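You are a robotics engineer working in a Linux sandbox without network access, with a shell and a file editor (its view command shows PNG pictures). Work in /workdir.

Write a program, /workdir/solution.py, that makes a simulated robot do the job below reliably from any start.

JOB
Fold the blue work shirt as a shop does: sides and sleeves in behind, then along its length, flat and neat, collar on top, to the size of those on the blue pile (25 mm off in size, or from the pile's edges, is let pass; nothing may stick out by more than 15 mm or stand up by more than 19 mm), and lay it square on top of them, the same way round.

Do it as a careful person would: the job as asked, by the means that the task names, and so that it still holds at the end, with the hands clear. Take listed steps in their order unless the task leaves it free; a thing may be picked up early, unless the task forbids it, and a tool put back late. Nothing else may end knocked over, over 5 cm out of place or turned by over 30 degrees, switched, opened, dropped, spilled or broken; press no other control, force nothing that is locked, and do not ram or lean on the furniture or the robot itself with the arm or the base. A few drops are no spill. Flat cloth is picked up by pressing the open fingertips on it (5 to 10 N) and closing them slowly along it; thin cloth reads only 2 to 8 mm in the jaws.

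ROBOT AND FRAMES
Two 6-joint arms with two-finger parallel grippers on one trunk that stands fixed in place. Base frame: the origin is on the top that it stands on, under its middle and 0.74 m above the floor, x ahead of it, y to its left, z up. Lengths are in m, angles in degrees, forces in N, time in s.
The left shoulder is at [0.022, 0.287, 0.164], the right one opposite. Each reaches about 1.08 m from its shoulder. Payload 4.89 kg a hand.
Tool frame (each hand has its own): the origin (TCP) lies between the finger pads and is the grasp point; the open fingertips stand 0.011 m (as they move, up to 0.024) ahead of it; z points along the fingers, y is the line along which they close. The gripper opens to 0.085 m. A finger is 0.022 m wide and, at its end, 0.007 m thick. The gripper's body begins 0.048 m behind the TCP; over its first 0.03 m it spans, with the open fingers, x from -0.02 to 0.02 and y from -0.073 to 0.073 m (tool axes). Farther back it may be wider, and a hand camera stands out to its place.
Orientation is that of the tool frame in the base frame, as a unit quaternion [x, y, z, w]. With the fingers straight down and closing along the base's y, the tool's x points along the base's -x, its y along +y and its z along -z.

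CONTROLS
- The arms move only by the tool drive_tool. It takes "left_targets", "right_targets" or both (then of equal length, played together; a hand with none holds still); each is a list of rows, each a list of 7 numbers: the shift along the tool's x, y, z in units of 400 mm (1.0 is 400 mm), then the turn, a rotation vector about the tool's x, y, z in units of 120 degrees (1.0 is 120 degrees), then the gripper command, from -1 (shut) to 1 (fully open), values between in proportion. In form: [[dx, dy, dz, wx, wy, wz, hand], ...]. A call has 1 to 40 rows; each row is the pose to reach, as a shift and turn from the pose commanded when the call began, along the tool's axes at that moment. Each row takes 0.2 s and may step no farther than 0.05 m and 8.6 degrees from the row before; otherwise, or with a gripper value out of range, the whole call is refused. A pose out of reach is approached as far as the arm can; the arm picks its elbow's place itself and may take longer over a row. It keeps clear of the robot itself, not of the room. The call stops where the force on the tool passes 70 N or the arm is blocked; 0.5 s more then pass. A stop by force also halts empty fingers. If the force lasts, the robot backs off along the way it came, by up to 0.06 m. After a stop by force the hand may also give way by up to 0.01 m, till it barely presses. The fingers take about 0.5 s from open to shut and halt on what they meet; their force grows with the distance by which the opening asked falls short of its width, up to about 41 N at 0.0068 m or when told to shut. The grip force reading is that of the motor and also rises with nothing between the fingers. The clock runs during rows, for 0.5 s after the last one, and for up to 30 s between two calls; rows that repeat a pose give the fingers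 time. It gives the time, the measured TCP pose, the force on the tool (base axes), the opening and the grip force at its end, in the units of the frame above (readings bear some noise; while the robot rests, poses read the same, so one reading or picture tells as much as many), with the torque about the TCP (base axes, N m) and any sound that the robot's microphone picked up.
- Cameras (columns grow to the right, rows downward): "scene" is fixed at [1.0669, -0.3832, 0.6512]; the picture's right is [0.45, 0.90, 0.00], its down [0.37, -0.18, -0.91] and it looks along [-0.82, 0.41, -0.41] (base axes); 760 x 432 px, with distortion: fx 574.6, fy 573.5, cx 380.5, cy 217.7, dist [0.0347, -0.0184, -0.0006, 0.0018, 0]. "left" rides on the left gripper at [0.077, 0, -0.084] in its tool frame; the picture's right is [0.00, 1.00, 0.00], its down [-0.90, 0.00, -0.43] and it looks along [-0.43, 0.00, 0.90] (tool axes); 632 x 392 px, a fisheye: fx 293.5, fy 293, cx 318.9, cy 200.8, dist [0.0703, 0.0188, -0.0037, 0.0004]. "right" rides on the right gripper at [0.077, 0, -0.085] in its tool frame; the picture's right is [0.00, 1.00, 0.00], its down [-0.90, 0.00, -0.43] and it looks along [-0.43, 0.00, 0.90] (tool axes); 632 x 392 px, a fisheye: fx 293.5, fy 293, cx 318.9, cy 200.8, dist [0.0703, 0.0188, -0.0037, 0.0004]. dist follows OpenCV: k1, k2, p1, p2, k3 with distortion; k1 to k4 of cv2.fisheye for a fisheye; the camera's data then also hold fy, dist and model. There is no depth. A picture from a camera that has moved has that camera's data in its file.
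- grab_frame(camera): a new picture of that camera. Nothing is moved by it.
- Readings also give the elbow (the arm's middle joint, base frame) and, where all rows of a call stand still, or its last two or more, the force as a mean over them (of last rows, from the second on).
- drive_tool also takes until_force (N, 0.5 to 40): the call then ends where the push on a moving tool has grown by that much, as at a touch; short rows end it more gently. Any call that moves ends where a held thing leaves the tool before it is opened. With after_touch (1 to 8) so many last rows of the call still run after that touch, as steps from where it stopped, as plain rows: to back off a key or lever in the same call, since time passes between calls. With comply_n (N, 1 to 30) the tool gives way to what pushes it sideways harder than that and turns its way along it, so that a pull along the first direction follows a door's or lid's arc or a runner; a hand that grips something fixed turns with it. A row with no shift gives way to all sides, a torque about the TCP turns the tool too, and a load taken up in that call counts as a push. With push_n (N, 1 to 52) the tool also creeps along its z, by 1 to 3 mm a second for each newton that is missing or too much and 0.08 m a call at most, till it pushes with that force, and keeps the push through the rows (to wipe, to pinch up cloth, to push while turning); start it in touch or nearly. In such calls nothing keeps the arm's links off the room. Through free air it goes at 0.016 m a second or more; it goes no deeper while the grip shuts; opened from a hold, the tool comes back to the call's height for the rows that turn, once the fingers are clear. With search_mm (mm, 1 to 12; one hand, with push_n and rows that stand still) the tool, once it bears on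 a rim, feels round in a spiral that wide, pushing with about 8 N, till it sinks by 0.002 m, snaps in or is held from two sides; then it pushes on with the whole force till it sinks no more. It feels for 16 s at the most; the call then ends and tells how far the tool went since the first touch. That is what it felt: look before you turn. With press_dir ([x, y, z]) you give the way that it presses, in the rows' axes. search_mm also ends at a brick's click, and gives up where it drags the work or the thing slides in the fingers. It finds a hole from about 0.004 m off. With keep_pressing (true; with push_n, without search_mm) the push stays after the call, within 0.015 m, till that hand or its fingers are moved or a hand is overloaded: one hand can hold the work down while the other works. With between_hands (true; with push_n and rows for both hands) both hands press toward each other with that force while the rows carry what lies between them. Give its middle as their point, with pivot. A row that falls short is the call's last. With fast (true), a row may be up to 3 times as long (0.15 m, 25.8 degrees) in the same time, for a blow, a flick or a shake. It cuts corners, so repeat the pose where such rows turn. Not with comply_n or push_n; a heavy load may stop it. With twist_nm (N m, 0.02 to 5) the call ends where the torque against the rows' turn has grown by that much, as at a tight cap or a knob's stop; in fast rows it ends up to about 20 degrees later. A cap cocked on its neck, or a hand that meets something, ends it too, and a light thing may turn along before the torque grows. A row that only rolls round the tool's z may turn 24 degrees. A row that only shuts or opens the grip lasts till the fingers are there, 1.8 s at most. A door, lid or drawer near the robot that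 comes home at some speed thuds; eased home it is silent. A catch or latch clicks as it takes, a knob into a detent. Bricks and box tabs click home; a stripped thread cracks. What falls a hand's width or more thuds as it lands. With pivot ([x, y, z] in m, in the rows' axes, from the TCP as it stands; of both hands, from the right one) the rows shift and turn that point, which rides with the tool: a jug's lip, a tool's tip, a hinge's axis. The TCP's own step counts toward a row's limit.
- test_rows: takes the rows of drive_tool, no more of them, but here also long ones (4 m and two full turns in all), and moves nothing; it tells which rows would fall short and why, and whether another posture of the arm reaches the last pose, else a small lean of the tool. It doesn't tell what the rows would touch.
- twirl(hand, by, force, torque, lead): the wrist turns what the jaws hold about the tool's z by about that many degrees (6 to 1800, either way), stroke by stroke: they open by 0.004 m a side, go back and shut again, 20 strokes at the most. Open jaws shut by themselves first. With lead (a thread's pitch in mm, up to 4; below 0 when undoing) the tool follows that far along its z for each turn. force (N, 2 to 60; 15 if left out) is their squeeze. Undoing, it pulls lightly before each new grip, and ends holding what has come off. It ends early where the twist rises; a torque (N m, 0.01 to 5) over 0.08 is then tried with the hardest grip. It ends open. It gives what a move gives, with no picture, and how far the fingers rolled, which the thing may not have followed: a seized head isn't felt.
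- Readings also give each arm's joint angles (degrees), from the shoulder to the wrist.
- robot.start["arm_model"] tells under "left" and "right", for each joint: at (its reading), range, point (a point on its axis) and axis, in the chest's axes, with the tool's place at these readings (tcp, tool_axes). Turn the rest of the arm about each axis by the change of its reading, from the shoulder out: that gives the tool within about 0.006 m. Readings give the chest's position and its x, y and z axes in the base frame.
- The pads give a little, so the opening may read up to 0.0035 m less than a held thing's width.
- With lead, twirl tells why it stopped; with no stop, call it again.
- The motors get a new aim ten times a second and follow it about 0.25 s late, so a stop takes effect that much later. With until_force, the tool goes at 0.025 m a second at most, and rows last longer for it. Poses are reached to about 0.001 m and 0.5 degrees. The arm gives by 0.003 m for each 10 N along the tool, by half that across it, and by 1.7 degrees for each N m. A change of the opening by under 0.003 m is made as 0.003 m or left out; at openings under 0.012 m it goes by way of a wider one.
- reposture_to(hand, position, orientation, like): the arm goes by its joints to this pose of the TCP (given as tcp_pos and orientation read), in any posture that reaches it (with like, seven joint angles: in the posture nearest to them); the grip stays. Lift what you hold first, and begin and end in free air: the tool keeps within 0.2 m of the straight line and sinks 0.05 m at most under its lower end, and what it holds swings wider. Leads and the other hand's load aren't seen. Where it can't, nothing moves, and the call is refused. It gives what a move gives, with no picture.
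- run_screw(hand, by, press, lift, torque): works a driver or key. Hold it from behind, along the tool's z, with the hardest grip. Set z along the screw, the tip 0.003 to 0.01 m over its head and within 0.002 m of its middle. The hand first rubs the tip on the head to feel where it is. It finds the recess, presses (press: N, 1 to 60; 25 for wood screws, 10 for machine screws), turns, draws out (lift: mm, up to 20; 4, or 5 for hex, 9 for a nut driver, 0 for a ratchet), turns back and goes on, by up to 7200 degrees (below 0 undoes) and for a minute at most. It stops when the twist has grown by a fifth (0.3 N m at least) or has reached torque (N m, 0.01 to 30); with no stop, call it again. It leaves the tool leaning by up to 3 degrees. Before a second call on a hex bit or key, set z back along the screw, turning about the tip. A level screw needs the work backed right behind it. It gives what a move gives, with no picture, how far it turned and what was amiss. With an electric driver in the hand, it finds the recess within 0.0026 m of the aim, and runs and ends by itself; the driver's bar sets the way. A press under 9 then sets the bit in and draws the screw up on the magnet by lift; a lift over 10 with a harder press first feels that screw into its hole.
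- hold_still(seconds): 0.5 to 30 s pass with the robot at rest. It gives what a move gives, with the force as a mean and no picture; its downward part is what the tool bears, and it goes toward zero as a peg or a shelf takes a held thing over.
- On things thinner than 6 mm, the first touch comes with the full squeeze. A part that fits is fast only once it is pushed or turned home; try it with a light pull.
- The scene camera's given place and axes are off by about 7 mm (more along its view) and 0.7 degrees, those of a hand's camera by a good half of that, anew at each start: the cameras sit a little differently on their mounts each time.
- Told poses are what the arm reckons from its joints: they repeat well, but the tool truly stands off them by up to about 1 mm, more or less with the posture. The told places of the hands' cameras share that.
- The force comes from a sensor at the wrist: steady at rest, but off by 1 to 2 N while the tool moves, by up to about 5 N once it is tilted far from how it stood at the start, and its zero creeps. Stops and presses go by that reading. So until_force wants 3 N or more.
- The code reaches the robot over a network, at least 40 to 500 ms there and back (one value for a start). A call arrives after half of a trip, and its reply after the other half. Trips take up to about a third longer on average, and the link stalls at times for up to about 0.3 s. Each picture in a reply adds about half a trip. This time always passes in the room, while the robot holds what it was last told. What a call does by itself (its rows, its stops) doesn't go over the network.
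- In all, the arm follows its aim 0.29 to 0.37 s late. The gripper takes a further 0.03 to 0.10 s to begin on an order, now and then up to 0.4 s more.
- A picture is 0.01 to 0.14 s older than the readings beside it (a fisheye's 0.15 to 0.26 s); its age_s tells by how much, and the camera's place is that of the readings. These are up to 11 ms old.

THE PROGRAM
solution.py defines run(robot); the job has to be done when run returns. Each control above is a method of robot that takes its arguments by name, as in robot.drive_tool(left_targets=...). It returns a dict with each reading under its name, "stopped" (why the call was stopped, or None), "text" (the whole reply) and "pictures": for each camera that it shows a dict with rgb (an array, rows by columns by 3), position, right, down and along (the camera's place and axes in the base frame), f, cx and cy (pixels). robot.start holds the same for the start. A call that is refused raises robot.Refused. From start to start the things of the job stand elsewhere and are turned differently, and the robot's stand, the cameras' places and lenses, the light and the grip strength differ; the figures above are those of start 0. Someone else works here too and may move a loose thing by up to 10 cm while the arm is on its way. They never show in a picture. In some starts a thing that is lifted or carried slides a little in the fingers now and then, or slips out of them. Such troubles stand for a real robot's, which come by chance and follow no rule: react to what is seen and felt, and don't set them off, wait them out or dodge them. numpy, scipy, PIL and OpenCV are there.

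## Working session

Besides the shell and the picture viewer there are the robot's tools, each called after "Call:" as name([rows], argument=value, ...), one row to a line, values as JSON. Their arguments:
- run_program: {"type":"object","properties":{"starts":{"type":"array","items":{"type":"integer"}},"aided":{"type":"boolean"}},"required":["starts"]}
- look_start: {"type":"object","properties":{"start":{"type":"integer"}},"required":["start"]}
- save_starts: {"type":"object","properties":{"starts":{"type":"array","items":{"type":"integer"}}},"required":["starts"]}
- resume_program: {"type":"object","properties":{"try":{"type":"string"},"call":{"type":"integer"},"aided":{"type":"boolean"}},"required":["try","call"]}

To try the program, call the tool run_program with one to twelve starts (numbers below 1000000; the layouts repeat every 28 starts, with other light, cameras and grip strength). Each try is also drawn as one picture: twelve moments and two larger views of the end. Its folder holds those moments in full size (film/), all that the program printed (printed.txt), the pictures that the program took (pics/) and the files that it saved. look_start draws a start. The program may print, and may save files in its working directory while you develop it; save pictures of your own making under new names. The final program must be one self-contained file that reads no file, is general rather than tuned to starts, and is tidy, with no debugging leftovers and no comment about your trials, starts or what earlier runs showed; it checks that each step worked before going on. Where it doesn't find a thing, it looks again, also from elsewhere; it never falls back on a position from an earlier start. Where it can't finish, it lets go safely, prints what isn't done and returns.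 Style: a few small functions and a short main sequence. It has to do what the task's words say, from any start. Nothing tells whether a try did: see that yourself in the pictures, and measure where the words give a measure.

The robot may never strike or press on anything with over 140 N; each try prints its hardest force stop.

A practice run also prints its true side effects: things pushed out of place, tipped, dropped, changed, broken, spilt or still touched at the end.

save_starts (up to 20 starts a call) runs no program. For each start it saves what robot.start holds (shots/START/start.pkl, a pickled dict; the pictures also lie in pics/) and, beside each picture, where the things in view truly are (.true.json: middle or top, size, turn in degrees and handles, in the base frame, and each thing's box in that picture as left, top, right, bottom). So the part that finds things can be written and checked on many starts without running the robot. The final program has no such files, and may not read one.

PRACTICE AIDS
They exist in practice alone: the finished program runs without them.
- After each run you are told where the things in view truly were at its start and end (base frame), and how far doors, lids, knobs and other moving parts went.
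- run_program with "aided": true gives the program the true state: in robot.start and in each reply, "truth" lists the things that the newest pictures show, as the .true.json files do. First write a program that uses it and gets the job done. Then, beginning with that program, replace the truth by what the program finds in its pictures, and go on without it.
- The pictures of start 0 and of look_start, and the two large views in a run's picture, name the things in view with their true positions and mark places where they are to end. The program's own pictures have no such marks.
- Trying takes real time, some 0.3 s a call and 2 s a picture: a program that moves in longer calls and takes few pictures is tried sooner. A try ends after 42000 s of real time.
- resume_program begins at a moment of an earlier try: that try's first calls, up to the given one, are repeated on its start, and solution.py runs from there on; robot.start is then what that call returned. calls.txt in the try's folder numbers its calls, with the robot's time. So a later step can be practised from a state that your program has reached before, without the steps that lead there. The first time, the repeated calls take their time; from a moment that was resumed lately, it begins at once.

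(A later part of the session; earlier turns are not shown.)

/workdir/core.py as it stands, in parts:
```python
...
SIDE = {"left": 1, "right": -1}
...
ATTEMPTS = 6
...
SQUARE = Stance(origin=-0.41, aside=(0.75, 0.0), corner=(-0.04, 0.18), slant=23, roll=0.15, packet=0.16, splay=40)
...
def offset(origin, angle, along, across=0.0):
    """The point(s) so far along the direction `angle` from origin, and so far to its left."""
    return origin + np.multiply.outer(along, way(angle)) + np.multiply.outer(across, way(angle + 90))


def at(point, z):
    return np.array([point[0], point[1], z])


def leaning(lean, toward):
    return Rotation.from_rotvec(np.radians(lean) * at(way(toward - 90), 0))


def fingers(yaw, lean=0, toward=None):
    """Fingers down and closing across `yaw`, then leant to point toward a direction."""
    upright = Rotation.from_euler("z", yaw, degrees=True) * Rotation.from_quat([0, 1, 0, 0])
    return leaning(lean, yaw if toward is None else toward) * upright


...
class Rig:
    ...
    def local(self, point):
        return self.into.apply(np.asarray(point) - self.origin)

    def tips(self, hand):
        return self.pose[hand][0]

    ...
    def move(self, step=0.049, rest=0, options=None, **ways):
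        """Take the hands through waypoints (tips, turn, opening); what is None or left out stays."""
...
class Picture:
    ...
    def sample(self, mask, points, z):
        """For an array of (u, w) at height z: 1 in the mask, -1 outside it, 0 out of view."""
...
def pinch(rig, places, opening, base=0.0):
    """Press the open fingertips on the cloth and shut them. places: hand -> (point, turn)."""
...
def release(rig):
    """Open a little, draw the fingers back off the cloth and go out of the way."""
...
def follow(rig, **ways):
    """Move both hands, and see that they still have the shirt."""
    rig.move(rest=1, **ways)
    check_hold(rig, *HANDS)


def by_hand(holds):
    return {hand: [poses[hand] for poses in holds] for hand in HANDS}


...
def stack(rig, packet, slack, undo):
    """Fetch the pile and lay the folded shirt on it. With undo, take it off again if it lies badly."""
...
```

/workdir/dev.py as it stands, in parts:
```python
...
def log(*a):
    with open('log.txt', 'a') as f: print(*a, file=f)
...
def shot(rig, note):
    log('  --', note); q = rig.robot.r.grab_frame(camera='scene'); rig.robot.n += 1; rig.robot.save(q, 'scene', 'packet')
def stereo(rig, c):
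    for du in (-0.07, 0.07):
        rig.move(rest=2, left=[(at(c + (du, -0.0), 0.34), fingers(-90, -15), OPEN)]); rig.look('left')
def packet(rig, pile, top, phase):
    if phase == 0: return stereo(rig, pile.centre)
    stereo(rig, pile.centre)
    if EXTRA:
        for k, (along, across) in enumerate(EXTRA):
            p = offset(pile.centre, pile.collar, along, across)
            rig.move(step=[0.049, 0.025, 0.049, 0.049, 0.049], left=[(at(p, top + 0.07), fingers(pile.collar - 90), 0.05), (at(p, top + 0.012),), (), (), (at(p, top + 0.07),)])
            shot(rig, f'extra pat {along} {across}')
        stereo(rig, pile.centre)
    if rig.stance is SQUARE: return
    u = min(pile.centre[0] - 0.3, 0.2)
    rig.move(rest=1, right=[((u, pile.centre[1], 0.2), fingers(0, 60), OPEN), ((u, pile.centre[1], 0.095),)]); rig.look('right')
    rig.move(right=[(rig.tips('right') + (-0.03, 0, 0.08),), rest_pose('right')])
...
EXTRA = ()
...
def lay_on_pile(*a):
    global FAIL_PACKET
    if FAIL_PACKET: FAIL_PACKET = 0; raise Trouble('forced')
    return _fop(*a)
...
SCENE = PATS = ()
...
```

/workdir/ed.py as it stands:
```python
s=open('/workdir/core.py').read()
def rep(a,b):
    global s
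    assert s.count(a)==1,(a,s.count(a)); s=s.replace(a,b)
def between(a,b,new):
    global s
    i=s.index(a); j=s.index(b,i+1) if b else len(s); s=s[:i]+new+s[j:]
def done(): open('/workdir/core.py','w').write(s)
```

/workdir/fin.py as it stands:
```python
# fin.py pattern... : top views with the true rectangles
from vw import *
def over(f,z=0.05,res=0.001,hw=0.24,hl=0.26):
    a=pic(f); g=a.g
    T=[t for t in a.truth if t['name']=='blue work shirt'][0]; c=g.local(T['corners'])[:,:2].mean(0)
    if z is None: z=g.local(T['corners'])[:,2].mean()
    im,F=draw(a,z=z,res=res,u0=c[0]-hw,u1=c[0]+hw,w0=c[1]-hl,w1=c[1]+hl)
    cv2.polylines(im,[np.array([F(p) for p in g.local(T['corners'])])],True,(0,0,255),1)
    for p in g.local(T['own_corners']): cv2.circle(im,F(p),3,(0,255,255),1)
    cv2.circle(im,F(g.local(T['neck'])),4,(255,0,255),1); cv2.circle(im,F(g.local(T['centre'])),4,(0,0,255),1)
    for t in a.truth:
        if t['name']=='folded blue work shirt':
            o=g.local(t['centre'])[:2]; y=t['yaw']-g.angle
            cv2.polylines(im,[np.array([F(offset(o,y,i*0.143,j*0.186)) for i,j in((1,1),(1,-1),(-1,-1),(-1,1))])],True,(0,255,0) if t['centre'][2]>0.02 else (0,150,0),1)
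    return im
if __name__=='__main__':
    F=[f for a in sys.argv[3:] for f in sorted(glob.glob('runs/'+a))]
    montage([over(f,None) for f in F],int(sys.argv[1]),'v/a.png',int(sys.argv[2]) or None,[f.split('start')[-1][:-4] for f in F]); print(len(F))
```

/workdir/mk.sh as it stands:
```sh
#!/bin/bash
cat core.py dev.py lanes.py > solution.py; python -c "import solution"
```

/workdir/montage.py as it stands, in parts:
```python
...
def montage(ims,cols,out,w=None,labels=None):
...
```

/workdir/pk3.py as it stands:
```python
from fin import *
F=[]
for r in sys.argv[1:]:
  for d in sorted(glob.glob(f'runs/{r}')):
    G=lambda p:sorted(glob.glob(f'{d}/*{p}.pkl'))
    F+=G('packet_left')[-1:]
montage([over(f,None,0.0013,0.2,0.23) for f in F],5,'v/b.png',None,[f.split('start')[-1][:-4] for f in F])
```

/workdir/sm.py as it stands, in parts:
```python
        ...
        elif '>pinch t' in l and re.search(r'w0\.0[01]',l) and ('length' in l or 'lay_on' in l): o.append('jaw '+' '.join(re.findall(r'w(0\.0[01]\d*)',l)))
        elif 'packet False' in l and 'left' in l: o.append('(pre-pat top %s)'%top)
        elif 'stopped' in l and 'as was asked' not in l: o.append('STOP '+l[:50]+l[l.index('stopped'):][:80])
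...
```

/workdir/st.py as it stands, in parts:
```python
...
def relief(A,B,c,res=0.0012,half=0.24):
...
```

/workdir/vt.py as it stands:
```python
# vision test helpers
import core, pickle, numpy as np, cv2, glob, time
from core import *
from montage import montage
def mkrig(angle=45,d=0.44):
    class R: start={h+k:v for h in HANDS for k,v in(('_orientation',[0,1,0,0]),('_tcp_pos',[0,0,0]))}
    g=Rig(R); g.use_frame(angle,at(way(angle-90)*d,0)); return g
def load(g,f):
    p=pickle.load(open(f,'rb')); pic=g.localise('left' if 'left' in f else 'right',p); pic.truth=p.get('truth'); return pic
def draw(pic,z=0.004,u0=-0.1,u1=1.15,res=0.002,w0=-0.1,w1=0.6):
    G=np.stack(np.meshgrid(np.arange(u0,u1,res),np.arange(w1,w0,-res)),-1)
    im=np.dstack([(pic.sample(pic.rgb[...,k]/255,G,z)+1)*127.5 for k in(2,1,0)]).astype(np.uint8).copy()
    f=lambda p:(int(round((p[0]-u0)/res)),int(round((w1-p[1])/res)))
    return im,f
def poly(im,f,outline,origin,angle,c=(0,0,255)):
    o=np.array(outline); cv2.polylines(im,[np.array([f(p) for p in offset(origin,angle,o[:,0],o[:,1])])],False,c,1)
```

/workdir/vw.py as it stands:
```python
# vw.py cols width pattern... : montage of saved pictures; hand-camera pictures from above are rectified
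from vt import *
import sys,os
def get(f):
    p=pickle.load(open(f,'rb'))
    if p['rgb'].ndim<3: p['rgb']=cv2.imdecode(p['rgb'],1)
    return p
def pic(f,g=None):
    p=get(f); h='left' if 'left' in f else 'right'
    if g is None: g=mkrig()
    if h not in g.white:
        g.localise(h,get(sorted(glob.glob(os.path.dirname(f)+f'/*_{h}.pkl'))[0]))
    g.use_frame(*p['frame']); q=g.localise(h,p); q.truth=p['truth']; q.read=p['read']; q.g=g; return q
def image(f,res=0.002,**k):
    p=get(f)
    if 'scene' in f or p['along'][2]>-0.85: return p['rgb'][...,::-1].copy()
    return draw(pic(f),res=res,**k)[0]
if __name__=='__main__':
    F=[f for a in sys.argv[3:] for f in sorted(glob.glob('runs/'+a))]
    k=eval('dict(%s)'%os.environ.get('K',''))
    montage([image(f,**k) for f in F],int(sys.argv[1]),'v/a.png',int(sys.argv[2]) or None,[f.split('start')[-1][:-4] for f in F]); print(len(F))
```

```bash
cd /workdir; cut -c1-260 runs/034_start319/log.txt; cat > rv.py <<'E'
from vw import *
ims=[];T=[]
for a in sys.argv[1:]:
    F=sorted(glob.glob(f'runs/{a}*/*.pkl'))
    for f in F:
        p=get(f)
        if 'scene' in f: ims.append(p['rgb'][130:432,340:760,::-1].copy()); T.append(f[5:8]+f[-20:-12])
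    f=F[-1]; p=pic(f)
    G=np.stack(np.meshgrid(np.arange(0.2,0.83,0.0015),np.arange(0.46,0.007,-0.0015)),-1)
    ims.append(np.dstack([ (p.sample(p.rgb[...,c]/255,G,0.055)+1)*127.5 for c in (2,1,0)]).clip(0,255).astype(np.uint8).copy()); T.append('top')
montage(ims,3,'v/a.png',560,T)
E
python rv.py 034
```

```text
lane 319 {'SCENE': ()} None
  -- pinched
      truth [[0.196, 0.339, 0.005], [0.257, 0.293, 0.002], [0.173, 0.294, 0.015], [0.289, 0.282, 0.008], [0.202, 0.399, 0.002]] top 0.048 corners [[0.09, 0.395, 0.023], [0.086, 0.055, 0.028], [0.303, 0.047, 0.001], [0.366, 0.351, 0.005]]
2 _run>variant>follow t 233.1 wall 2791 | l [0.363, 0.274, 0.118] w0.0061 F[0.4, -1.5, -0.5] | r [0.357, 0.068, 0.118] w0.0061 F[-0.8, 3.0, -0.6] 
  -- carry
      truth [[0.268, 0.338, 0.004], [0.346, 0.324, 0.022], [0.249, 0.291, 0.015], [0.345, 0.285, 0.072], [0.278, 0.39, 0.002]] top 0.131 corners [[0.358, 0.394, 0.017], [0.16, 0.389, 0.021], [0.165, 0.051, 0.024], [0.35, 0.045, 0.09]]
4 _run>variant>follow t 236.3 wall 2964 | l [0.58, 0.276, 0.119] w0.0061 F[0.3, -1.7, -0.5] | r [0.568, 0.07, 0.119] w0.0061 F[-0.5, 3.2, 0.2] 
  -- carry
      truth [[0.438, 0.337, 0.041], [0.529, 0.329, 0.041], [0.441, 0.289, 0.056], [0.553, 0.288, 0.078], [0.459, 0.397, 0.041]] top 0.132 corners [[0.54, 0.408, 0.041], [0.352, 0.379, 0.023], [0.36, 0.053, 0.04], [0.566, 0.047, 0.091]]
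6 _run>variant>follow t 238.8 wall 3093 | l [0.635, 0.277, 0.077] w0.0061 F[2.4, -2.3, 1.8] | r [0.625, 0.071, 0.077] w0.0061 F[1.1, 2.3, 3.4] 
  -- carry
      truth [[0.488, 0.337, 0.041], [0.581, 0.329, 0.041], [0.496, 0.288, 0.056], [0.607, 0.288, 0.05], [0.509, 0.399, 0.041]] top 0.09 corners [[0.588, 0.417, 0.041], [0.394, 0.374, 0.056], [0.412, 0.05, 0.06], [0.63, 0.048, 0.048]]
8 _run>variant>release t 244.6 wall 3229 | l [0.497, 0.296, 0.549] w0.0851 F[1.1, 0.1, -1.0] | r [0.049, 0.083, 0.357] w0.0851 F[0.7, 0.3, 0.1] 
  -- released
      truth [[0.488, 0.337, 0.041], [0.581, 0.329, 0.041], [0.496, 0.288, 0.056], [0.608, 0.287, 0.056], [0.509, 0.399, 0.041]] top 0.083 corners [[0.589, 0.417, 0.041], [0.394, 0.374, 0.056], [0.411, 0.05, 0.059], [0.666, 0.06, 0.051]]
10 _run>variant>stereo t 247.0 wall 3232 | l [0.464, 0.227, 0.348] w0.0851 F[0.3, 0.9, 0.1] | r [0.05, 0.083, 0.357] w0.0851 F[1.1, -0.1, 0.4] 
11 look left _run>variant>stereo False
      truth [[0.488, 0.337, 0.041], [0.581, 0.329, 0.041], [0.496, 0.288, 0.056], [0.608, 0.287, 0.056], [0.509, 0.399, 0.041]] top 0.083
12 _run>variant>stereo t 249.1 wall 3235 | l [0.608, 0.228, 0.351] w0.0851 F[0.1, 0.2, -0.5] | r [0.05, 0.083, 0.357] w0.0851 F[0.9, 0.2, 0.1] 
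13 look left _run>variant>stereo False
      truth [[0.488, 0.337, 0.041], [0.581, 0.329, 0.041], [0.496, 0.288, 0.056], [0.608, 0.287, 0.056], [0.509, 0.399, 0.041]] top 0.083
end
```

View /workdir/v/a.png

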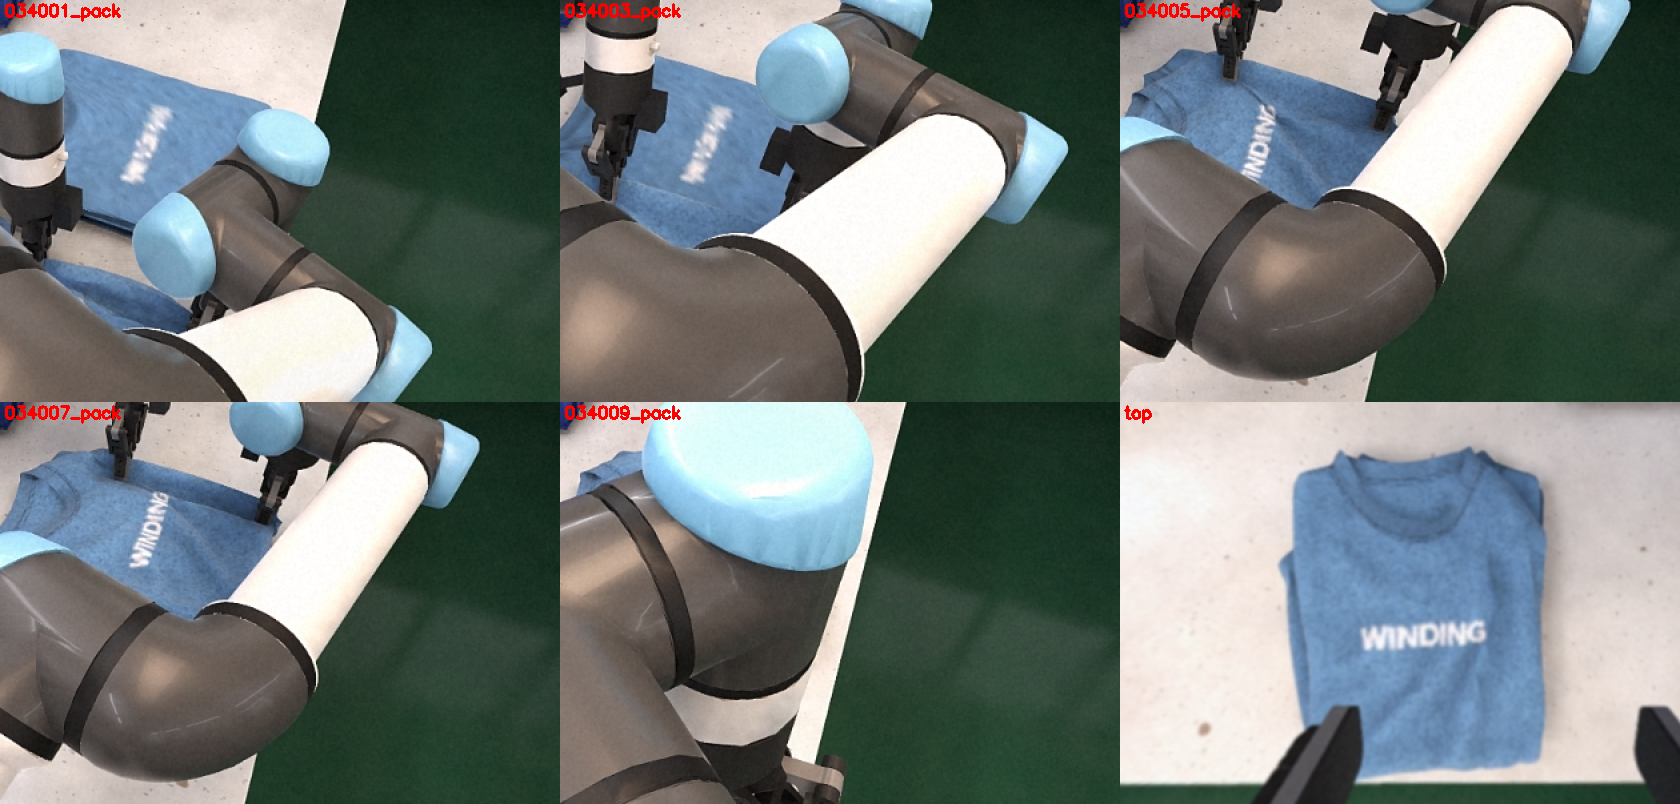

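```bash
cd /workdir && python - <<'E'
from ed import *
between('def lay_on_pile(', 'def pat_flat', '''def lay_on_pile(rig, pile, packet, top):
    """Take the folded shirt by the side next to the pile and draw it up onto the pile."""
    def hold(part, z, lean, overshoot=False):
        centre = packet.centre + (pile.centre - packet.centre) * (part, min(1, part / 0.15))
        collar = packet.collar + part * (pile.collar - packet.collar)
        poses = {}
        for hand, along, lag, apart in (("left", 0.225, 0.014, 5), ("right", 0.03, 0.006, 5 + rig.stance.splay / 4)):
            place = offset(centre, collar, along + 0.004 * SIDE[hand] * (z > 0) - packet.length / 2,
                           0.026 - packet.width / 2 + part * (0.0215 - overshoot * lag))
            poses[hand] = at(place, z), leaning(lean, collar + 90) * fingers(collar - 90 - 90 * SIDE[hand], apart)
        return poses

    pinch(rig, hold(0, 0, 7), 0.068)
    path = [(0.02, 0.04, 7), (0.15, top + 0.06, 20), (0.8, top + 0.06, 20), (0.94, top + 0.04, 20), (1, top + 0.02, 20)]
    follow(rig, step=0.022, **by_hand([hold(*pose, overshoot=True) for pose in path] + [hold(1, top + 0.016, 20)]))
    release(rig)


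''')
done()
E
cat st.py; python st.py '032*' 2>&1 | tail -30
```

```text
from vw import *
import core
def relief(A,B,c,res=0.0012,half=0.24):
    g=np.stack(np.meshgrid(np.arange(-half,half,res)+c[0],np.arange(half,-half,-res)+c[1]),-1)
    Z=np.arange(-0.01,0.105,0.001); S=[]
    def hp(q,z):
        i=q.sample(q.rgb.mean(2)/255,g,z); i=i-cv2.GaussianBlur(i,(0,0),3); return i
    for z in Z:
        a,b=hp(A,z),hp(B,z); G=lambda x:cv2.GaussianBlur(x,(0,0),6)
        S.append(np.max([G(a*np.roll(b,k,0))/np.sqrt(G(a*a)*G(b*b)+1e-12) for k in(-1,0,1)],0))
    S=np.array(S); return Z[S.argmax(0)],S.max(0),(A.sample(A.rgb.mean(2)/255,g,0.06)+1)*127
if __name__=='__main__':
  ims=[];N=[]
  for d in [d for a in sys.argv[1:] for d in sorted(glob.glob('runs/'+a))]:
    F=sorted(glob.glob(d+'/*packet_left.pkl'))
    for i in range(0,len(F)-1,2):
        A,B=pic(F[i]),pic(F[i+1]); t=[t for t in A.truth if t['name']=='blue work shirt'][0]; c=A.g.local(t['centre'])
        H,Q,I=relief(A,B,c); ok=Q>0.45; m=H[70:-70,100:-100][ok[70:-70,100:-100]]
        im=cv2.applyColorMap(np.uint8(np.clip((H-0.04)/0.05,0,1)*255),cv2.COLORMAP_JET); im[~ok]=0
        if i==0: ims.append(cv2.cvtColor(np.uint8(I),cv2.COLOR_GRAY2BGR)); N.append(d[-3:])
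        ims.append(im); N.append('%s top %.3f med %.3f p99 %.3f'%(d[-3:],t['top_z'],np.median(m),np.percentile(m,99))); print(N[-1],ok.mean())
  montage(ims,int(os.environ.get('C',4)),'v/a.png',None,N)
308 top 0.086 med 0.061 p99 0.104 0.74493125
308 top 0.073 med 0.059 p99 0.104 0.75723125
310 top 0.085 med 0.059 p99 0.104 0.7046
310 top 0.075 med 0.057 p99 0.104 0.71349375
311 top 0.085 med 0.063 p99 0.104 0.72898125
311 top 0.077 med 0.061 p99 0.104 0.74626875
313 top 0.082 med 0.056 p99 0.104 0.77823125
313 top 0.072 med 0.054 p99 0.104 0.77016875
314 top 0.087 med 0.059 p99 0.104 0.7679
314 top 0.072 med 0.057 p99 0.104 0.76045
316 top 0.086 med 0.071 p99 0.104 0.613025
316 top 0.075 med 0.069 p99 0.104 0.6150875
319 top 0.085 med 0.068 p99 0.104 0.6749875
319 top 0.078 med 0.066 p99 0.104 0.69904375
320 top 0.090 med 0.058 p99 0.104 0.7540125
320 top 0.073 med 0.057 p99 0.103 0.7796875
321 top 0.080 med 0.050 p99 0.104 0.68031875
321 top 0.073 med 0.050 p99 0.104 0.69305
322 top 0.090 med 0.057 p99 0.104 0.7548125
322 top 0.077 med 0.054 p99 0.104 0.775125
341 top 0.090 med 0.058 p99 0.102 0.75461875
341 top 0.076 med 0.055 p99 0.104 0.75914375
```

```bash
cd /workdir && cat > st2.py <<'E'
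from st import *
ims=[];N=[]
for d in [d for a in sys.argv[1:] for d in sorted(glob.glob('runs/'+a))]:
    F=sorted(glob.glob(d+'/*packet_left.pkl')) or sorted(glob.glob(d+'/*_run_left.pkl'))
    for i in (range(0,len(F)-1,2) if os.environ.get('ALL') else [len(F)//2*2-2] if F else []):
        A,B=pic(F[i]),pic(F[i+1]); t=[t for t in A.truth if t['name']=='blue work shirt'][0]; c=A.g.local(t['centre'])
        H,Q,I=relief(A,B,c); ok=Q>0.5
        tab=np.concatenate([H[20:250,:40][ok[20:250,:40]],H[20:250,-40:][ok[20:250,-40:]]]); z0=np.median(tab[tab<0.02]) if len(tab) else 0
        H=H-z0*0.75
        m=H[70:-130,100:-100][ok[70:-130,100:-100]]; med=np.median(m)
        im=cv2.applyColorMap(np.uint8(np.clip((H-0.04)/0.04,0,1)*255),cv2.COLORMAP_JET); im[~ok]=0
        im=im[20:-20,50:-50].copy()
        ims.append(im); N.append('%s top %.3f med %.3f'%(d[-3:],t['top_z'],med)); print(N[-1],'z0 %.3f'%z0,'centre z',t['centre'][2])
montage(ims,int(os.environ.get('C',6)),'v/a.png',None,N)
E
python st2.py '032*'
```

```text
308 top 0.073 med 0.059 z0 -0.000 centre z 0.05
310 top 0.075 med 0.059 z0 -0.003 centre z 0.051
311 top 0.077 med 0.059 z0 0.002 centre z 0.05
313 top 0.072 med 0.058 z0 -0.005 centre z 0.05
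314 top 0.072 med 0.059 z0 -0.003 centre z 0.05
316 top 0.075 med 0.064 z0 0.007 centre z 0.051
319 top 0.078 med 0.064 z0 0.001 centre z 0.052
320 top 0.073 med 0.058 z0 -0.002 centre z 0.05
321 top 0.073 med 0.055 z0 -0.007 centre z 0.05
322 top 0.077 med 0.059 z0 -0.007 centre z 0.051
341 top 0.076 med 0.057 z0 -0.003 centre z 0.05
```

View /workdir/v/a.png

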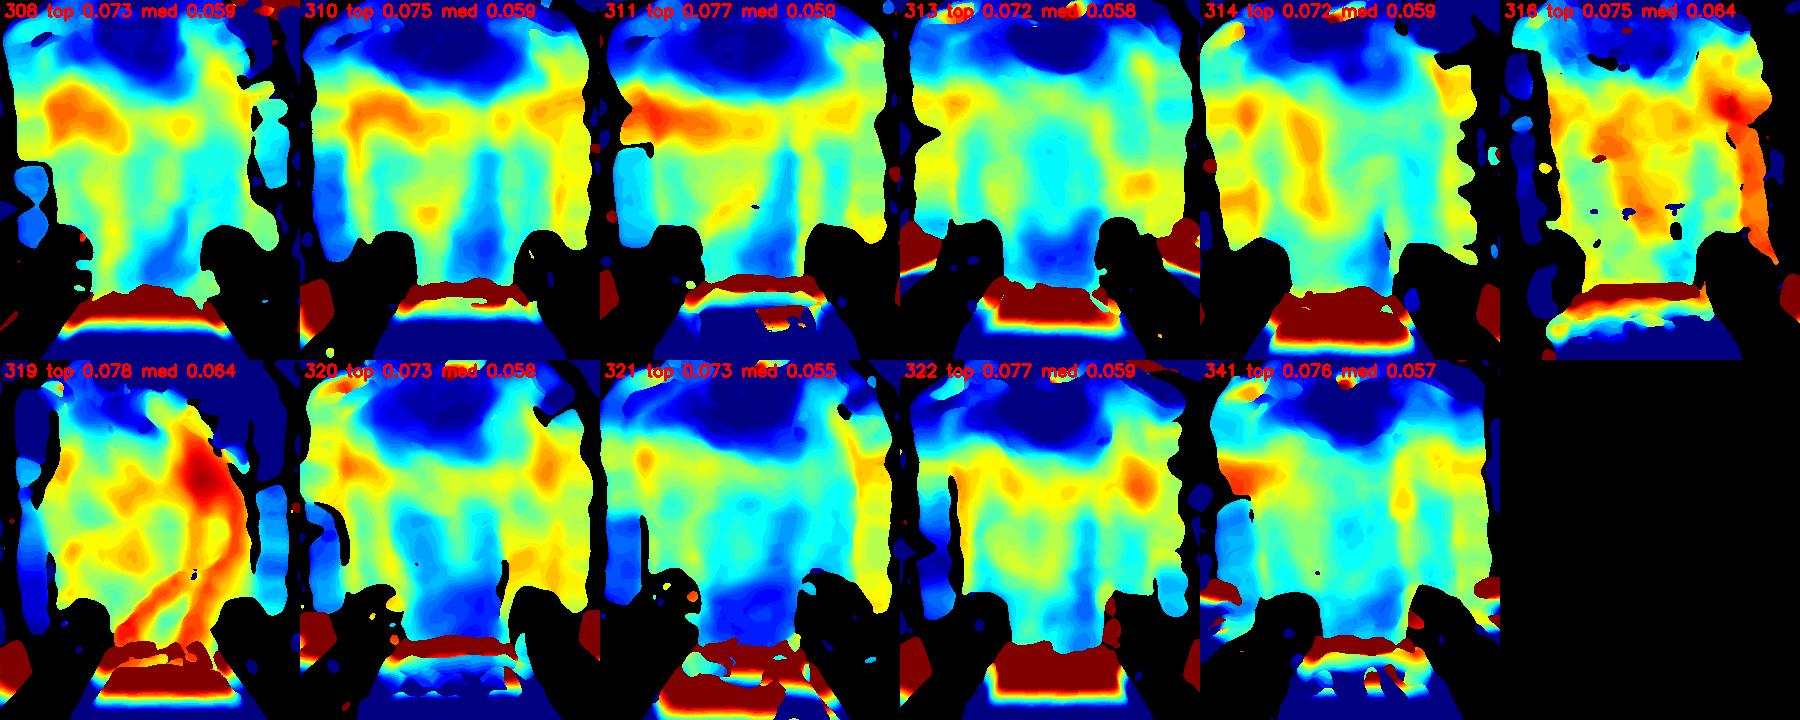

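```bash
cd /workdir && cp core.py core_v9.py && python - <<'E'
s=open('dev.py').read()
i=s.index("        for k, (along, across) in enumerate(EXTRA):"); j=s.index("        stereo(rig, pile.centre)\n    if rig.stance is SQUARE")
s=s[:i]+'''        for name in EXTRA:
            treat(rig, pile, top, name); shot(rig, 'treat ' + name)
'''+s[j:]
s=s.replace("def packet(rig, pile, top, phase):",'''def treat(rig, pile, top, name):
    P = lambda a, c, z: at(offset(pile.centre, pile.collar, a, c), top + z)
    def pats(spots, depth, opening, turn=-90):
        rig.move(left=[(P(*spots[0], 0.1), fingers(pile.collar + turn), opening)])
        rig.move(step=[0.049, 0.025, 0.049, 0.049] * len(spots), left=[(P(*s, z),) for s in spots for z in (0.05, depth, depth, 0.05)])
    band = [(0.055, c) for c in (-0.12, -0.1, -0.075, -0.05, 0.05, 0.075, 0.1, 0.12)]
    if name == 'band': pats(band, 0.012, 0.025)
    if name == 'deep':
        rig.move(left=[(P(*band[0], 0.1), fingers(pile.collar - 90), 0.025)])
        for s in band:
            rig.move(step=[0.049, 0.049, 0.025, 0.004], rest=1, left=[(at(rig.tips('left'), top + 0.05),), (P(*s, 0.05),), (P(*s, 0.012),), (P(*s, 0.004),)])
    if name == 'stroke':
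        for side in (-1, 1):
            rig.move(step=[0.049, 0.02, 0.02, 0.049], left=[(P(0.055, 0, 0.07), fingers(pile.collar - 90), 0.025), (P(0.055, 0, 0.023),), (P(0.055, side * 0.13, 0.023),), (P(0.055, side * 0.14, 0.07),)])
    if name == 'spread':
        for c in (-0.11, -0.08, 0.08, 0.11):
            rig.move(step=[0.049, 0.025, 0.008, 0.049], left=[(P(0.055, c, 0.06), fingers(pile.collar - 90), 0.015), (P(0.055, c, 0.02),), (None, None, 0.07), (P(0.055, c, 0.06),)])
    rig.move(rest=3, left=[(at(rig.tips('left'), 0.2),)])
def packet(rig, pile, top, phase):''')
s=s.replace("    if phase == 0: return stereo(rig, pile.centre)","    if phase == 0: return")
s=s.replace("    if rig.stance is SQUARE: return\n","    if True: return\n")
open('dev.py','w').write(s)
E
cat > lanes.py <<'E'
COMMON = dict(SCENE=(), ATTEMPTS=1)
ORDERS = [('band', 'deep', 'spread', 'stroke'), ('stroke', 'band', 'deep'), ('spread', 'band', 'deep')]
LANES = {s: dict(EXTRA=ORDERS[i % 3]) for i, s in enumerate([337, 340, 343, 345, 346, 348, 354, 355, 358, 359, 362, 347])}
E
./mk.sh
```

```text
(no output)
```

Call:
run_program(starts=[337,340,343,345,346,348,354,355,358,359,362,347], aided=true)

```text
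start 337: the program ran to its end; ended at 358 s after 127 calls; force stops 0; side effects: none; picture: runs/035_start337/film.png
truly, at the start (base frame, m): blue work shirt middle [0.283, -0.019, 0.045], its own corners (two of the hem, then the upper outer ends) [[0.275, -0.028, 0.055], [0.361, -0.056, 0.002], [0.294, -0.044, 0.001], [0.35, 0.087, 0.001]], the middle of its top edge [0.307, 0.011, 0.004], 13% lying open; folded blue work shirt middle [0.622, 0.302, 0.029], turned 55.0 degrees; folded blue work shirt middle [0.618, 0.304, 0.009], turned 53.0 degrees
truly, at the end (base frame, m): blue work shirt middle [0.627, 0.291, 0.052], its own corners (two of the hem, then the upper outer ends) [[0.508, 0.326, 0.043], [0.568, 0.407, 0.041], [0.539, 0.299, 0.054], [0.61, 0.407, 0.05]], the middle of its top edge [0.454, 0.389, 0.041], 28% lying open

start 340: the program ran to its end; ended at 458 s after 148 calls; force stops 0; side effects: none; picture: runs/035_start340/film.png
truly, at the start (base frame, m): blue work shirt middle [0.319, 0.046, 0.045], its own corners (two of the hem, then the upper outer ends) [[0.311, 0.037, 0.055], [0.395, 0.005, 0.002], [0.329, 0.021, 0.001], [0.391, 0.149, 0.001]], the middle of its top edge [0.345, 0.075, 0.004], 13% lying open; folded blue work shirt middle [0.625, 0.355, 0.029], turned 44.0 degrees; folded blue work shirt middle [0.628, 0.366, 0.009], turned 42.0 degrees
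truly, at the end (base frame, m): blue work shirt middle [0.636, 0.345, 0.052], its own corners (two of the hem, then the upper outer ends) [[0.506, 0.394, 0.041], [0.654, 0.512, 0.041], [0.562, 0.377, 0.06], [0.601, 0.414, 0.049]], the middle of its top edge [0.499, 0.464, 0.041], 28% lying open
The shirt is not done: the shirt does not lie square on the pile

start 343: the program ran to its end; ended at 364 s after 128 calls; force stops 0; side effects: none; picture: runs/035_start343/film.png
truly, at the start (base frame, m): blue work shirt middle [0.273, 0.007, 0.045], its own corners (two of the hem, then the upper outer ends) [[0.265, -0.002, 0.055], [0.351, -0.029, 0.002], [0.284, -0.017, 0.001], [0.34, 0.114, 0.001]], the middle of its top edge [0.297, 0.038, 0.004], 13% lying open; folded blue work shirt middle [0.631, 0.393, 0.029], turned 50.0 degrees; folded blue work shirt middle [0.63, 0.399, 0.009], turned 47.0 degrees
truly, at the end (base frame, m): blue work shirt middle [0.638, 0.383, 0.05], its own corners (two of the hem, then the upper outer ends) [[0.486, 0.366, 0.041], [0.641, 0.477, 0.041], [0.55, 0.403, 0.048], [0.591, 0.469, 0.041]], the middle of its top edge [0.488, 0.505, 0.041], 31% lying open

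start 345: the program ran to its end; ended at 423 s after 144 calls; force stops 1, the hardest at 70 N; side effects: none; picture: runs/035_start345/film.png
truly, at the start (base frame, m): blue work shirt middle [0.43, 0.051, 0.045], its own corners (two of the hem, then the upper outer ends) [[0.426, 0.04, 0.055], [0.516, 0.045, 0.002], [0.449, 0.032, 0.001], [0.454, 0.174, 0.001]], the middle of its top edge [0.442, 0.088, 0.004], 13% lying open; folded blue work shirt middle [0.713, 0.389, 0.029], turned 39.0 degrees; folded blue work shirt middle [0.719, 0.401, 0.009], turned 36.0 degrees
truly, at the end (base frame, m): blue work shirt middle [0.723, 0.357, 0.051], its own corners (two of the hem, then the upper outer ends) [[0.58, 0.386, 0.043], [0.744, 0.474, 0.044], [0.663, 0.429, 0.044], [0.699, 0.437, 0.051]], the middle of its top edge [0.605, 0.506, 0.041], 31% lying open
The shirt is not done: the shirt does not lie square on the pile

start 346: the program ran to its end; ended at 335 s after 117 calls; force stops 0; side effects: none; picture: runs/035_start346/film.png
truly, at the start (base frame, m): blue work shirt middle [0.251, -0.076, 0.045], its own corners (two of the hem, then the upper outer ends) [[0.241, -0.083, 0.055], [0.317, -0.132, 0.002], [0.255, -0.102, 0.001], [0.343, 0.009, 0.001]], the middle of its top edge [0.282, -0.054, 0.004], 13% lying open; folded blue work shirt middle [0.505, 0.28, 0.029], turned 39.0 degrees; folded blue work shirt middle [0.512, 0.292, 0.009], turned 36.0 degrees
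truly, at the end (base frame, m): blue work shirt middle [0.49, 0.262, 0.051], its own corners (two of the hem, then the upper outer ends) [[0.344, 0.259, 0.047], [0.489, 0.364, 0.041], [0.387, 0.269, 0.059], [0.47, 0.357, 0.047]], the middle of its top edge [0.323, 0.357, 0.041], 28% lying open

start 348: the program ran to its end; ended at 562 s after 199 calls; force stops 0; side effects: none; picture: runs/035_start348/film.png
truly, at the start (base frame, m): blue work shirt middle [0.286, 0.141, 0.045], its own corners (two of the hem, then the upper outer ends) [[0.286, 0.13, 0.055], [0.371, 0.16, 0.001], [0.31, 0.129, 0.001], [0.275, 0.267, 0.001]], the middle of its top edge [0.287, 0.18, 0.004], 13% lying open; folded blue work shirt middle [0.291, 0.659, 0.029], turned 91.0 degrees; folded blue work shirt middle [0.284, 0.666, 0.009], turned 89.0 degrees
truly, at the end (base frame, m): blue work shirt middle [0.323, 0.67, 0.05], its own corners (two of the hem, then the upper outer ends) [[0.207, 0.616, 0.043], [0.206, 0.726, 0.041], [0.239, 0.611, 0.058], [0.245, 0.718, 0.049]], the middle of its top edge [0.131, 0.668, 0.041], 30% lying open

start 354: the program ran to its end; ended at 173 s after 67 calls; force stops 0; side effects: none; picture: runs/035_start354/film.png
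truly, at the start (base frame, m): blue work shirt middle [0.239, -0.076, 0.045], its own corners (two of the hem, then the upper outer ends) [[0.231, -0.085, 0.055], [0.315, -0.118, 0.002], [0.249, -0.101, 0.001], [0.312, 0.026, 0.001]], the middle of its top edge [0.265, -0.048, 0.004], 13% lying open; folded blue work shirt middle [0.565, 0.335, 0.029], turned 47.0 degrees; folded blue work shirt middle [0.565, 0.344, 0.009], turned 44.0 degrees
truly, at the end (base frame, m): blue work shirt middle [0.365, 0.165, 0.012], its own corners (two of the hem, then the upper outer ends) [[-0.004, 0.182, 0.002], [0.261, -0.017, 0.002], [0.676, 0.096, -0.045], [0.362, 0.265, 0.029]], the middle of its top edge [0.44, 0.249, 0.018], 41% lying open
The shirt is not done: the flat shirt was not found

start 355: the program ran to its end; ended at 171 s after 67 calls; force stops 0; side effects: none; picture: runs/035_start355/film.png
truly, at the start (base frame, m): blue work shirt middle [0.331, -0.077, 0.045], its own corners (two of the hem, then the upper outer ends) [[0.322, -0.084, 0.055], [0.399, -0.131, 0.002], [0.336, -0.103, 0.001], [0.421, 0.012, 0.001]], the middle of its top edge [0.362, -0.053, 0.004], 13% lying open; folded blue work shirt middle [0.68, 0.282, 0.029], turned 39.0 degrees; folded blue work shirt middle [0.687, 0.294, 0.009], turned 36.0 degrees
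truly, at the end (base frame, m): blue work shirt middle [0.447, 0.132, 0.011], its own corners (two of the hem, then the upper outer ends) [[0.071, 0.117, 0.002], [0.327, -0.029, 0.001], [0.771, 0.054, -0.038], [0.494, 0.253, 0.015]], the middle of its top edge [0.537, 0.232, 0.007], 46% lying open
The shirt is not done: the flat shirt was not found

start 358: the program ran to its end; ended at 395 s after 133 calls; force stops 0; side effects: none; picture: runs/035_start358/film.png
truly, at the start (base frame, m): blue work shirt middle [0.206, -0.061, 0.045], its own corners (two of the hem, then the upper outer ends) [[0.197, -0.068, 0.055], [0.277, -0.11, 0.002], [0.213, -0.087, 0.001], [0.29, 0.033, 0.001]], the middle of its top edge [0.236, -0.035, 0.004], 13% lying open; folded blue work shirt middle [0.442, 0.207, 0.029], turned 43.0 degrees; folded blue work shirt middle [0.446, 0.218, 0.009], turned 41.0 degrees
truly, at the end (base frame, m): blue work shirt middle [0.461, 0.193, 0.05], its own corners (two of the hem, then the upper outer ends) [[0.313, 0.201, 0.041], [0.44, 0.305, 0.041], [0.37, 0.217, 0.058], [0.394, 0.252, 0.049]], the middle of its top edge [0.329, 0.331, 0.041], 31% lying open

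start 359: the program ran to its end; ended at 379 s after 126 calls; force stops 0; side effects: none; picture: runs/035_start359/film.png
truly, at the start (base frame, m): blue work shirt middle [0.275, -0.051, 0.045], its own corners (two of the hem, then the upper outer ends) [[0.27, -0.062, 0.055], [0.361, -0.064, 0.002], [0.293, -0.071, 0.001], [0.309, 0.07, 0.001]], the middle of its top edge [0.29, -0.015, 0.004], 13% lying open; folded blue work shirt middle [0.652, 0.372, 0.029], turned 53.0 degrees; folded blue work shirt middle [0.649, 0.375, 0.009], turned 50.0 degrees
truly, at the end (base frame, m): blue work shirt middle [0.668, 0.363, 0.052], its own corners (two of the hem, then the upper outer ends) [[0.556, 0.405, 0.041], [0.646, 0.478, 0.043], [0.57, 0.367, 0.058], [0.623, 0.454, 0.041]], the middle of its top edge [0.501, 0.465, 0.041], 28% lying open

start 362: the program ran to its end; ended at 345 s after 121 calls; force stops 0; side effects: none; picture: runs/035_start362/film.png
truly, at the start (base frame, m): blue work shirt middle [0.399, -0.008, 0.045], its own corners (two of the hem, then the upper outer ends) [[0.391, -0.018, 0.055], [0.478, -0.044, 0.001], [0.41, -0.033, 0.001], [0.463, 0.099, 0.001]], the middle of its top edge [0.423, 0.022, 0.004], 13% lying open; folded blue work shirt middle [0.581, 0.268, 0.029], turned 55.0 degrees; folded blue work shirt middle [0.577, 0.27, 0.009], turned 52.0 degrees
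truly, at the end (base frame, m): blue work shirt middle [0.598, 0.263, 0.05], its own corners (two of the hem, then the upper outer ends) [[0.457, 0.278, 0.045], [0.568, 0.419, 0.041], [0.501, 0.282, 0.051], [0.528, 0.314, 0.046]], the middle of its top edge [0.447, 0.383, 0.041], 31% lying open

start 347: the program ran to its end; ended at 369 s after 122 calls; force stops 0; side effects: none; picture: runs/035_start347/film.png
truly, at the start (base frame, m): blue work shirt middle [0.354, -0.043, 0.045], its own corners (two of the hem, then the upper outer ends) [[0.345, -0.051, 0.055], [0.426, -0.092, 0.002], [0.361, -0.069, 0.001], [0.436, 0.052, 0.001]], the middle of its top edge [0.383, -0.018, 0.004], 13% lying open; folded blue work shirt middle [0.726, 0.349, 0.029], turned 53.0 degrees; folded blue work shirt middle [0.722, 0.352, 0.009], turned 50.0 degrees
truly, at the end (base frame, m): blue work shirt middle [0.746, 0.336, 0.05], its own corners (two of the hem, then the upper outer ends) [[0.614, 0.328, 0.043], [0.737, 0.452, 0.042], [0.666, 0.389, 0.057], [0.678, 0.397, 0.045]], the middle of its top edge [0.602, 0.451, 0.041], 30% lying open
```

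```bash
cd /workdir; python sm.py 035 2>&1 | sed 's/(pre-pat top/(/g' | cut -c1-260; python pk3.py '035*'; for d in runs/035*; do echo -n "${d: -3} "; python - "$d" <<'E'
import sys,re
L=open(sys.argv[1]+'/log.txt').read().split('\n'); o=[]
for i,l in enumerate(L):
    if 'look left packet' in l and not o: o.append('base '+re.search(r'top (\S+)',L[i+1])[1])
    if '-- treat' in l: o.append(l.split()[-1]+' '+(re.search(r'top (\S+)',L[i+1]) or [0,'?'])[1])
    if l.startswith('hook'): o.append(l[:90])
print(o)
E
done
```

```text
035_start337 wall 8805 tip 0.50 | tip 0.74 | sh 0.55 0.06 | flat True | 
   F 0.440 0.162 0.434 0.258 0.669 0.006 top 0.025 | jaw 0.0073 0.0076 | 
   F 0.212 0.153 -2.627 0.268 0.380 0.005 top 0.038 | STOP 62 turn_packet t 176.9 wall 4499 | l [0.18, 0.301,stopped in row 3 (left hand): the held thing left the tool; the commanded pose i | 
   F 0.187 0.231 92.211 0.268 0.384 0.006 top 0.036 | jaw 0.0099 0.0099 | ( 0.036) | ( 0.072) | ( 0.096) | ( 0.096) | over 0.012 top 0.096
035_start340 wall 11879 tip 0.58 | tip 0.69 | tip 0.70 | tip 0.71 | sh 0.53 0.08 | flat False | flat False | flat True | 
   F 0.438 0.162 0.192 0.268 0.672 0.010 top 0.028 | jaw 0.0068 0.0072 | 
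   F 0.215 0.155 -2.631 0.295 0.362 0.004 top 0.041 | 
   F 0.203 0.245 91.356 0.292 0.363 0.003 top 0.041 | jaw 0.0092 0.0056 | ( 0.041) | ( 0.074) | ( 0.104) | ( 0.104) | over 0.024 top 0.104
035_start343 wall 9404 tip 0.49 | tip 0.74 | sh 0.52 0.16 | flat True | 
   F 0.437 0.163 0.625 0.262 0.676 0.006 top 0.026 | jaw 0.0068 0.0076 | 
   F 0.208 0.157 -0.975 0.281 0.367 0.005 top 0.041 | 
   F 0.192 0.234 90.711 0.277 0.373 0.005 top 0.039 | jaw 0.013 0.0076 | ( 0.039) | ( 0.073) | STOP 105 packet t 313.8 wall 7758 | l [0.63, 0.29, 0.08stopped in row 4 (left hand): the held thing left the tool; the commanded pose i | ( 0.071) | ( 0.071) | over 
035_start345 wall 10980 tip 0.50 | tip 0.73 | sh 0.59 0.14 | flat False | flat False | STOP 53 take_fold_line>take_fold_line>pinch t 140.0 walstopped in row 3 (right hand): the force on the tool passed its limit at 70 N (t | flat True | 
   F 0.434 0.164 0.191 0.269 0.675 0.009 top 0.033 | jaw 0.008 0.0036 | 
   F 0.212 0.165 -0.377 0.291 0.366 0.011 top 0.044 | 
   F 0.187 0.221 92.624 0.295 0.375 0.006 top 0.043 | jaw 0.008 0.0071 | ( 0.043) | ( 0.076) | ( 0.082) | ( 0.082) | over 0.023 top 0.082
035_start346 wall 8688 tip 0.49 | tip 0.74 | sh 0.55 0.12 | flat True | 
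   F 0.441 0.172 0.309 0.257 0.679 0.008 top 0.027 | jaw 0.0085 0.0059 | 
   F 0.209 0.166 -2.446 0.273 0.367 0.005 top 0.041 | 
   F 0.198 0.258 91.737 0.273 0.369 0.007 top 0.04 | jaw 0.0118 0.0081 | ( 0.04) | ( 0.075) | STOP 103 packet t 318.3 wall 8271 | l [0.436, 0.306, 0.stopped in row 4 (left hand): the held thing left the tool; the commanded pose i | STOP 105 packet t 321.3 wall
035_start347 wall 9654 tip 0.50 | tip 0.75 | sh 0.51 0.06 | flat True | 
   F 0.441 0.170 -0.094 0.270 0.678 0.009 top 0.032 | jaw 0.008 0.008 | 
   F 0.211 0.170 1.485 0.294 0.361 0.011 top 0.041 | 
   F 0.203 0.236 89.033 0.295 0.365 0.005 top 0.039 | jaw 0.0103 0.0072 | ( 0.039) | ( 0.075) | ( 0.074) | ( 0.074) | over 0.018 top 0.074
035_start348 wall 13594 tip 0.58 | tip 0.70 | tip 0.71 | tip 0.73 | sh None | sh None | sh None | tip 0.72 | sh None | sh None | sh None | tip 0.76 | sh 0.43 0.10 | flat True | 
   F 0.435 0.174 1.195 0.263 0.676 0.011 top 0.025 | jaw 0.0081 0.0065 | 
   F 0.360 0.171 0.245 0.278 0.366 0.004 top 0.039 | 
   F 0.158 0.195 91.787 0.276 0.372 0.003 top 0.039 | jaw 0.0109 0.0077 | ( 0.039) | ( 0.073) | ( 0.071) | ( 0.071) | over 0.014 top 0.071
035_start354 wall 3641 tip 0.58 | tip 0.68 | tip 0.71 | tip 0.77 | sh 0.54 0.08 | flat None | flat None | flat None
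035_start355 wall 3823 tip 0.59 | tip 0.65 | tip 0.67 | tip 0.72 | sh 0.56 0.12 | flat None | flat None | flat None
035_start358 wall 8966 tip 0.53 | tip 0.76 | sh 0.56 0.11 | flat True | 
   F 0.437 0.176 0.736 0.268 0.675 0.009 top 0.024 | jaw 0.0068 0.0088 | 
   F 0.219 0.169 -2.427 0.287 0.366 0.006 top 0.039 | 
   F 0.205 0.236 90.252 0.285 0.366 0.004 top 0.037 | jaw 0.0104 0.0072 | ( 0.037) | ( 0.078) | STOP 108 packet t 347.1 wall 7592 | l [0.602, 0.287, 0.stopped in row 4 (left hand): the held thing left the tool; the commanded pose i | STOP 111 packet t 352.9 wa
035_start359 wall 9424 tip 0.49 | tip 0.73 | sh 0.54 0.09 | flat True | 
   F 0.441 0.161 -0.046 0.252 0.684 0.009 top 0.025 | jaw 0.0076 0.0069 | 
   F 0.211 0.157 -1.115 0.267 0.373 0.008 top 0.037 | 
   F 0.189 0.263 91.747 0.270 0.377 0.009 top 0.037 | jaw 0.0131 0.0092 | ( 0.037) | ( 0.074) | ( 0.086) | ( 0.086) | over 0.005 top 0.086
035_start362 wall 8769 tip 0.49 | tip 0.73 | sh 0.54 0.09 | flat True | 
   F 0.441 0.170 1.270 0.264 0.675 0.008 top 0.026 | jaw 0.0073 0.0083 | 
   F 0.211 0.165 0.198 0.289 0.369 0.006 top 0.037 | 
   F 0.195 0.243 90.864 0.282 0.374 0.005 top 0.039 | jaw 0.0139 0.0112 | ( 0.039) | ( 0.074) | STOP 98 packet t 302.0 wall 7484 | l [0.632, 0.302, 0.0stopped in row 4 (left hand): the held thing left the tool; the commanded pose i | ( 0.075) | ( 0.075) | over
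337 ['base 0.072', 'band 0.07', 'deep 0.07', 'spread 0.07', 'stroke 0.096']
340 ['base 0.074', 'stroke 0.105', 'band 0.104', 'deep 0.104']
343 ['base 0.073', 'spread 0.073', 'band 0.072', 'deep 0.071']
345 ['base 0.076', 'band 0.076', 'deep 0.076', 'spread 0.075', 'stroke 0.082']
346 ['base 0.075', 'stroke 0.086', 'band 0.084', 'deep 0.08']
347 ['base 0.075', 'spread 0.076', 'band 0.075', 'deep 0.074']
348 ['base 0.073', 'spread 0.071', 'band 0.071', 'deep 0.071']
354 []
355 []
358 ['base 0.078', 'spread 0.077', 'band 0.074', 'deep 0.073']
359 ['base 0.074', 'band 0.072', 'deep 0.071', 'spread 0.071', 'stroke 0.086']
362 ['base 0.074', 'stroke 0.078', 'band 0.076', 'deep 0.075']
```

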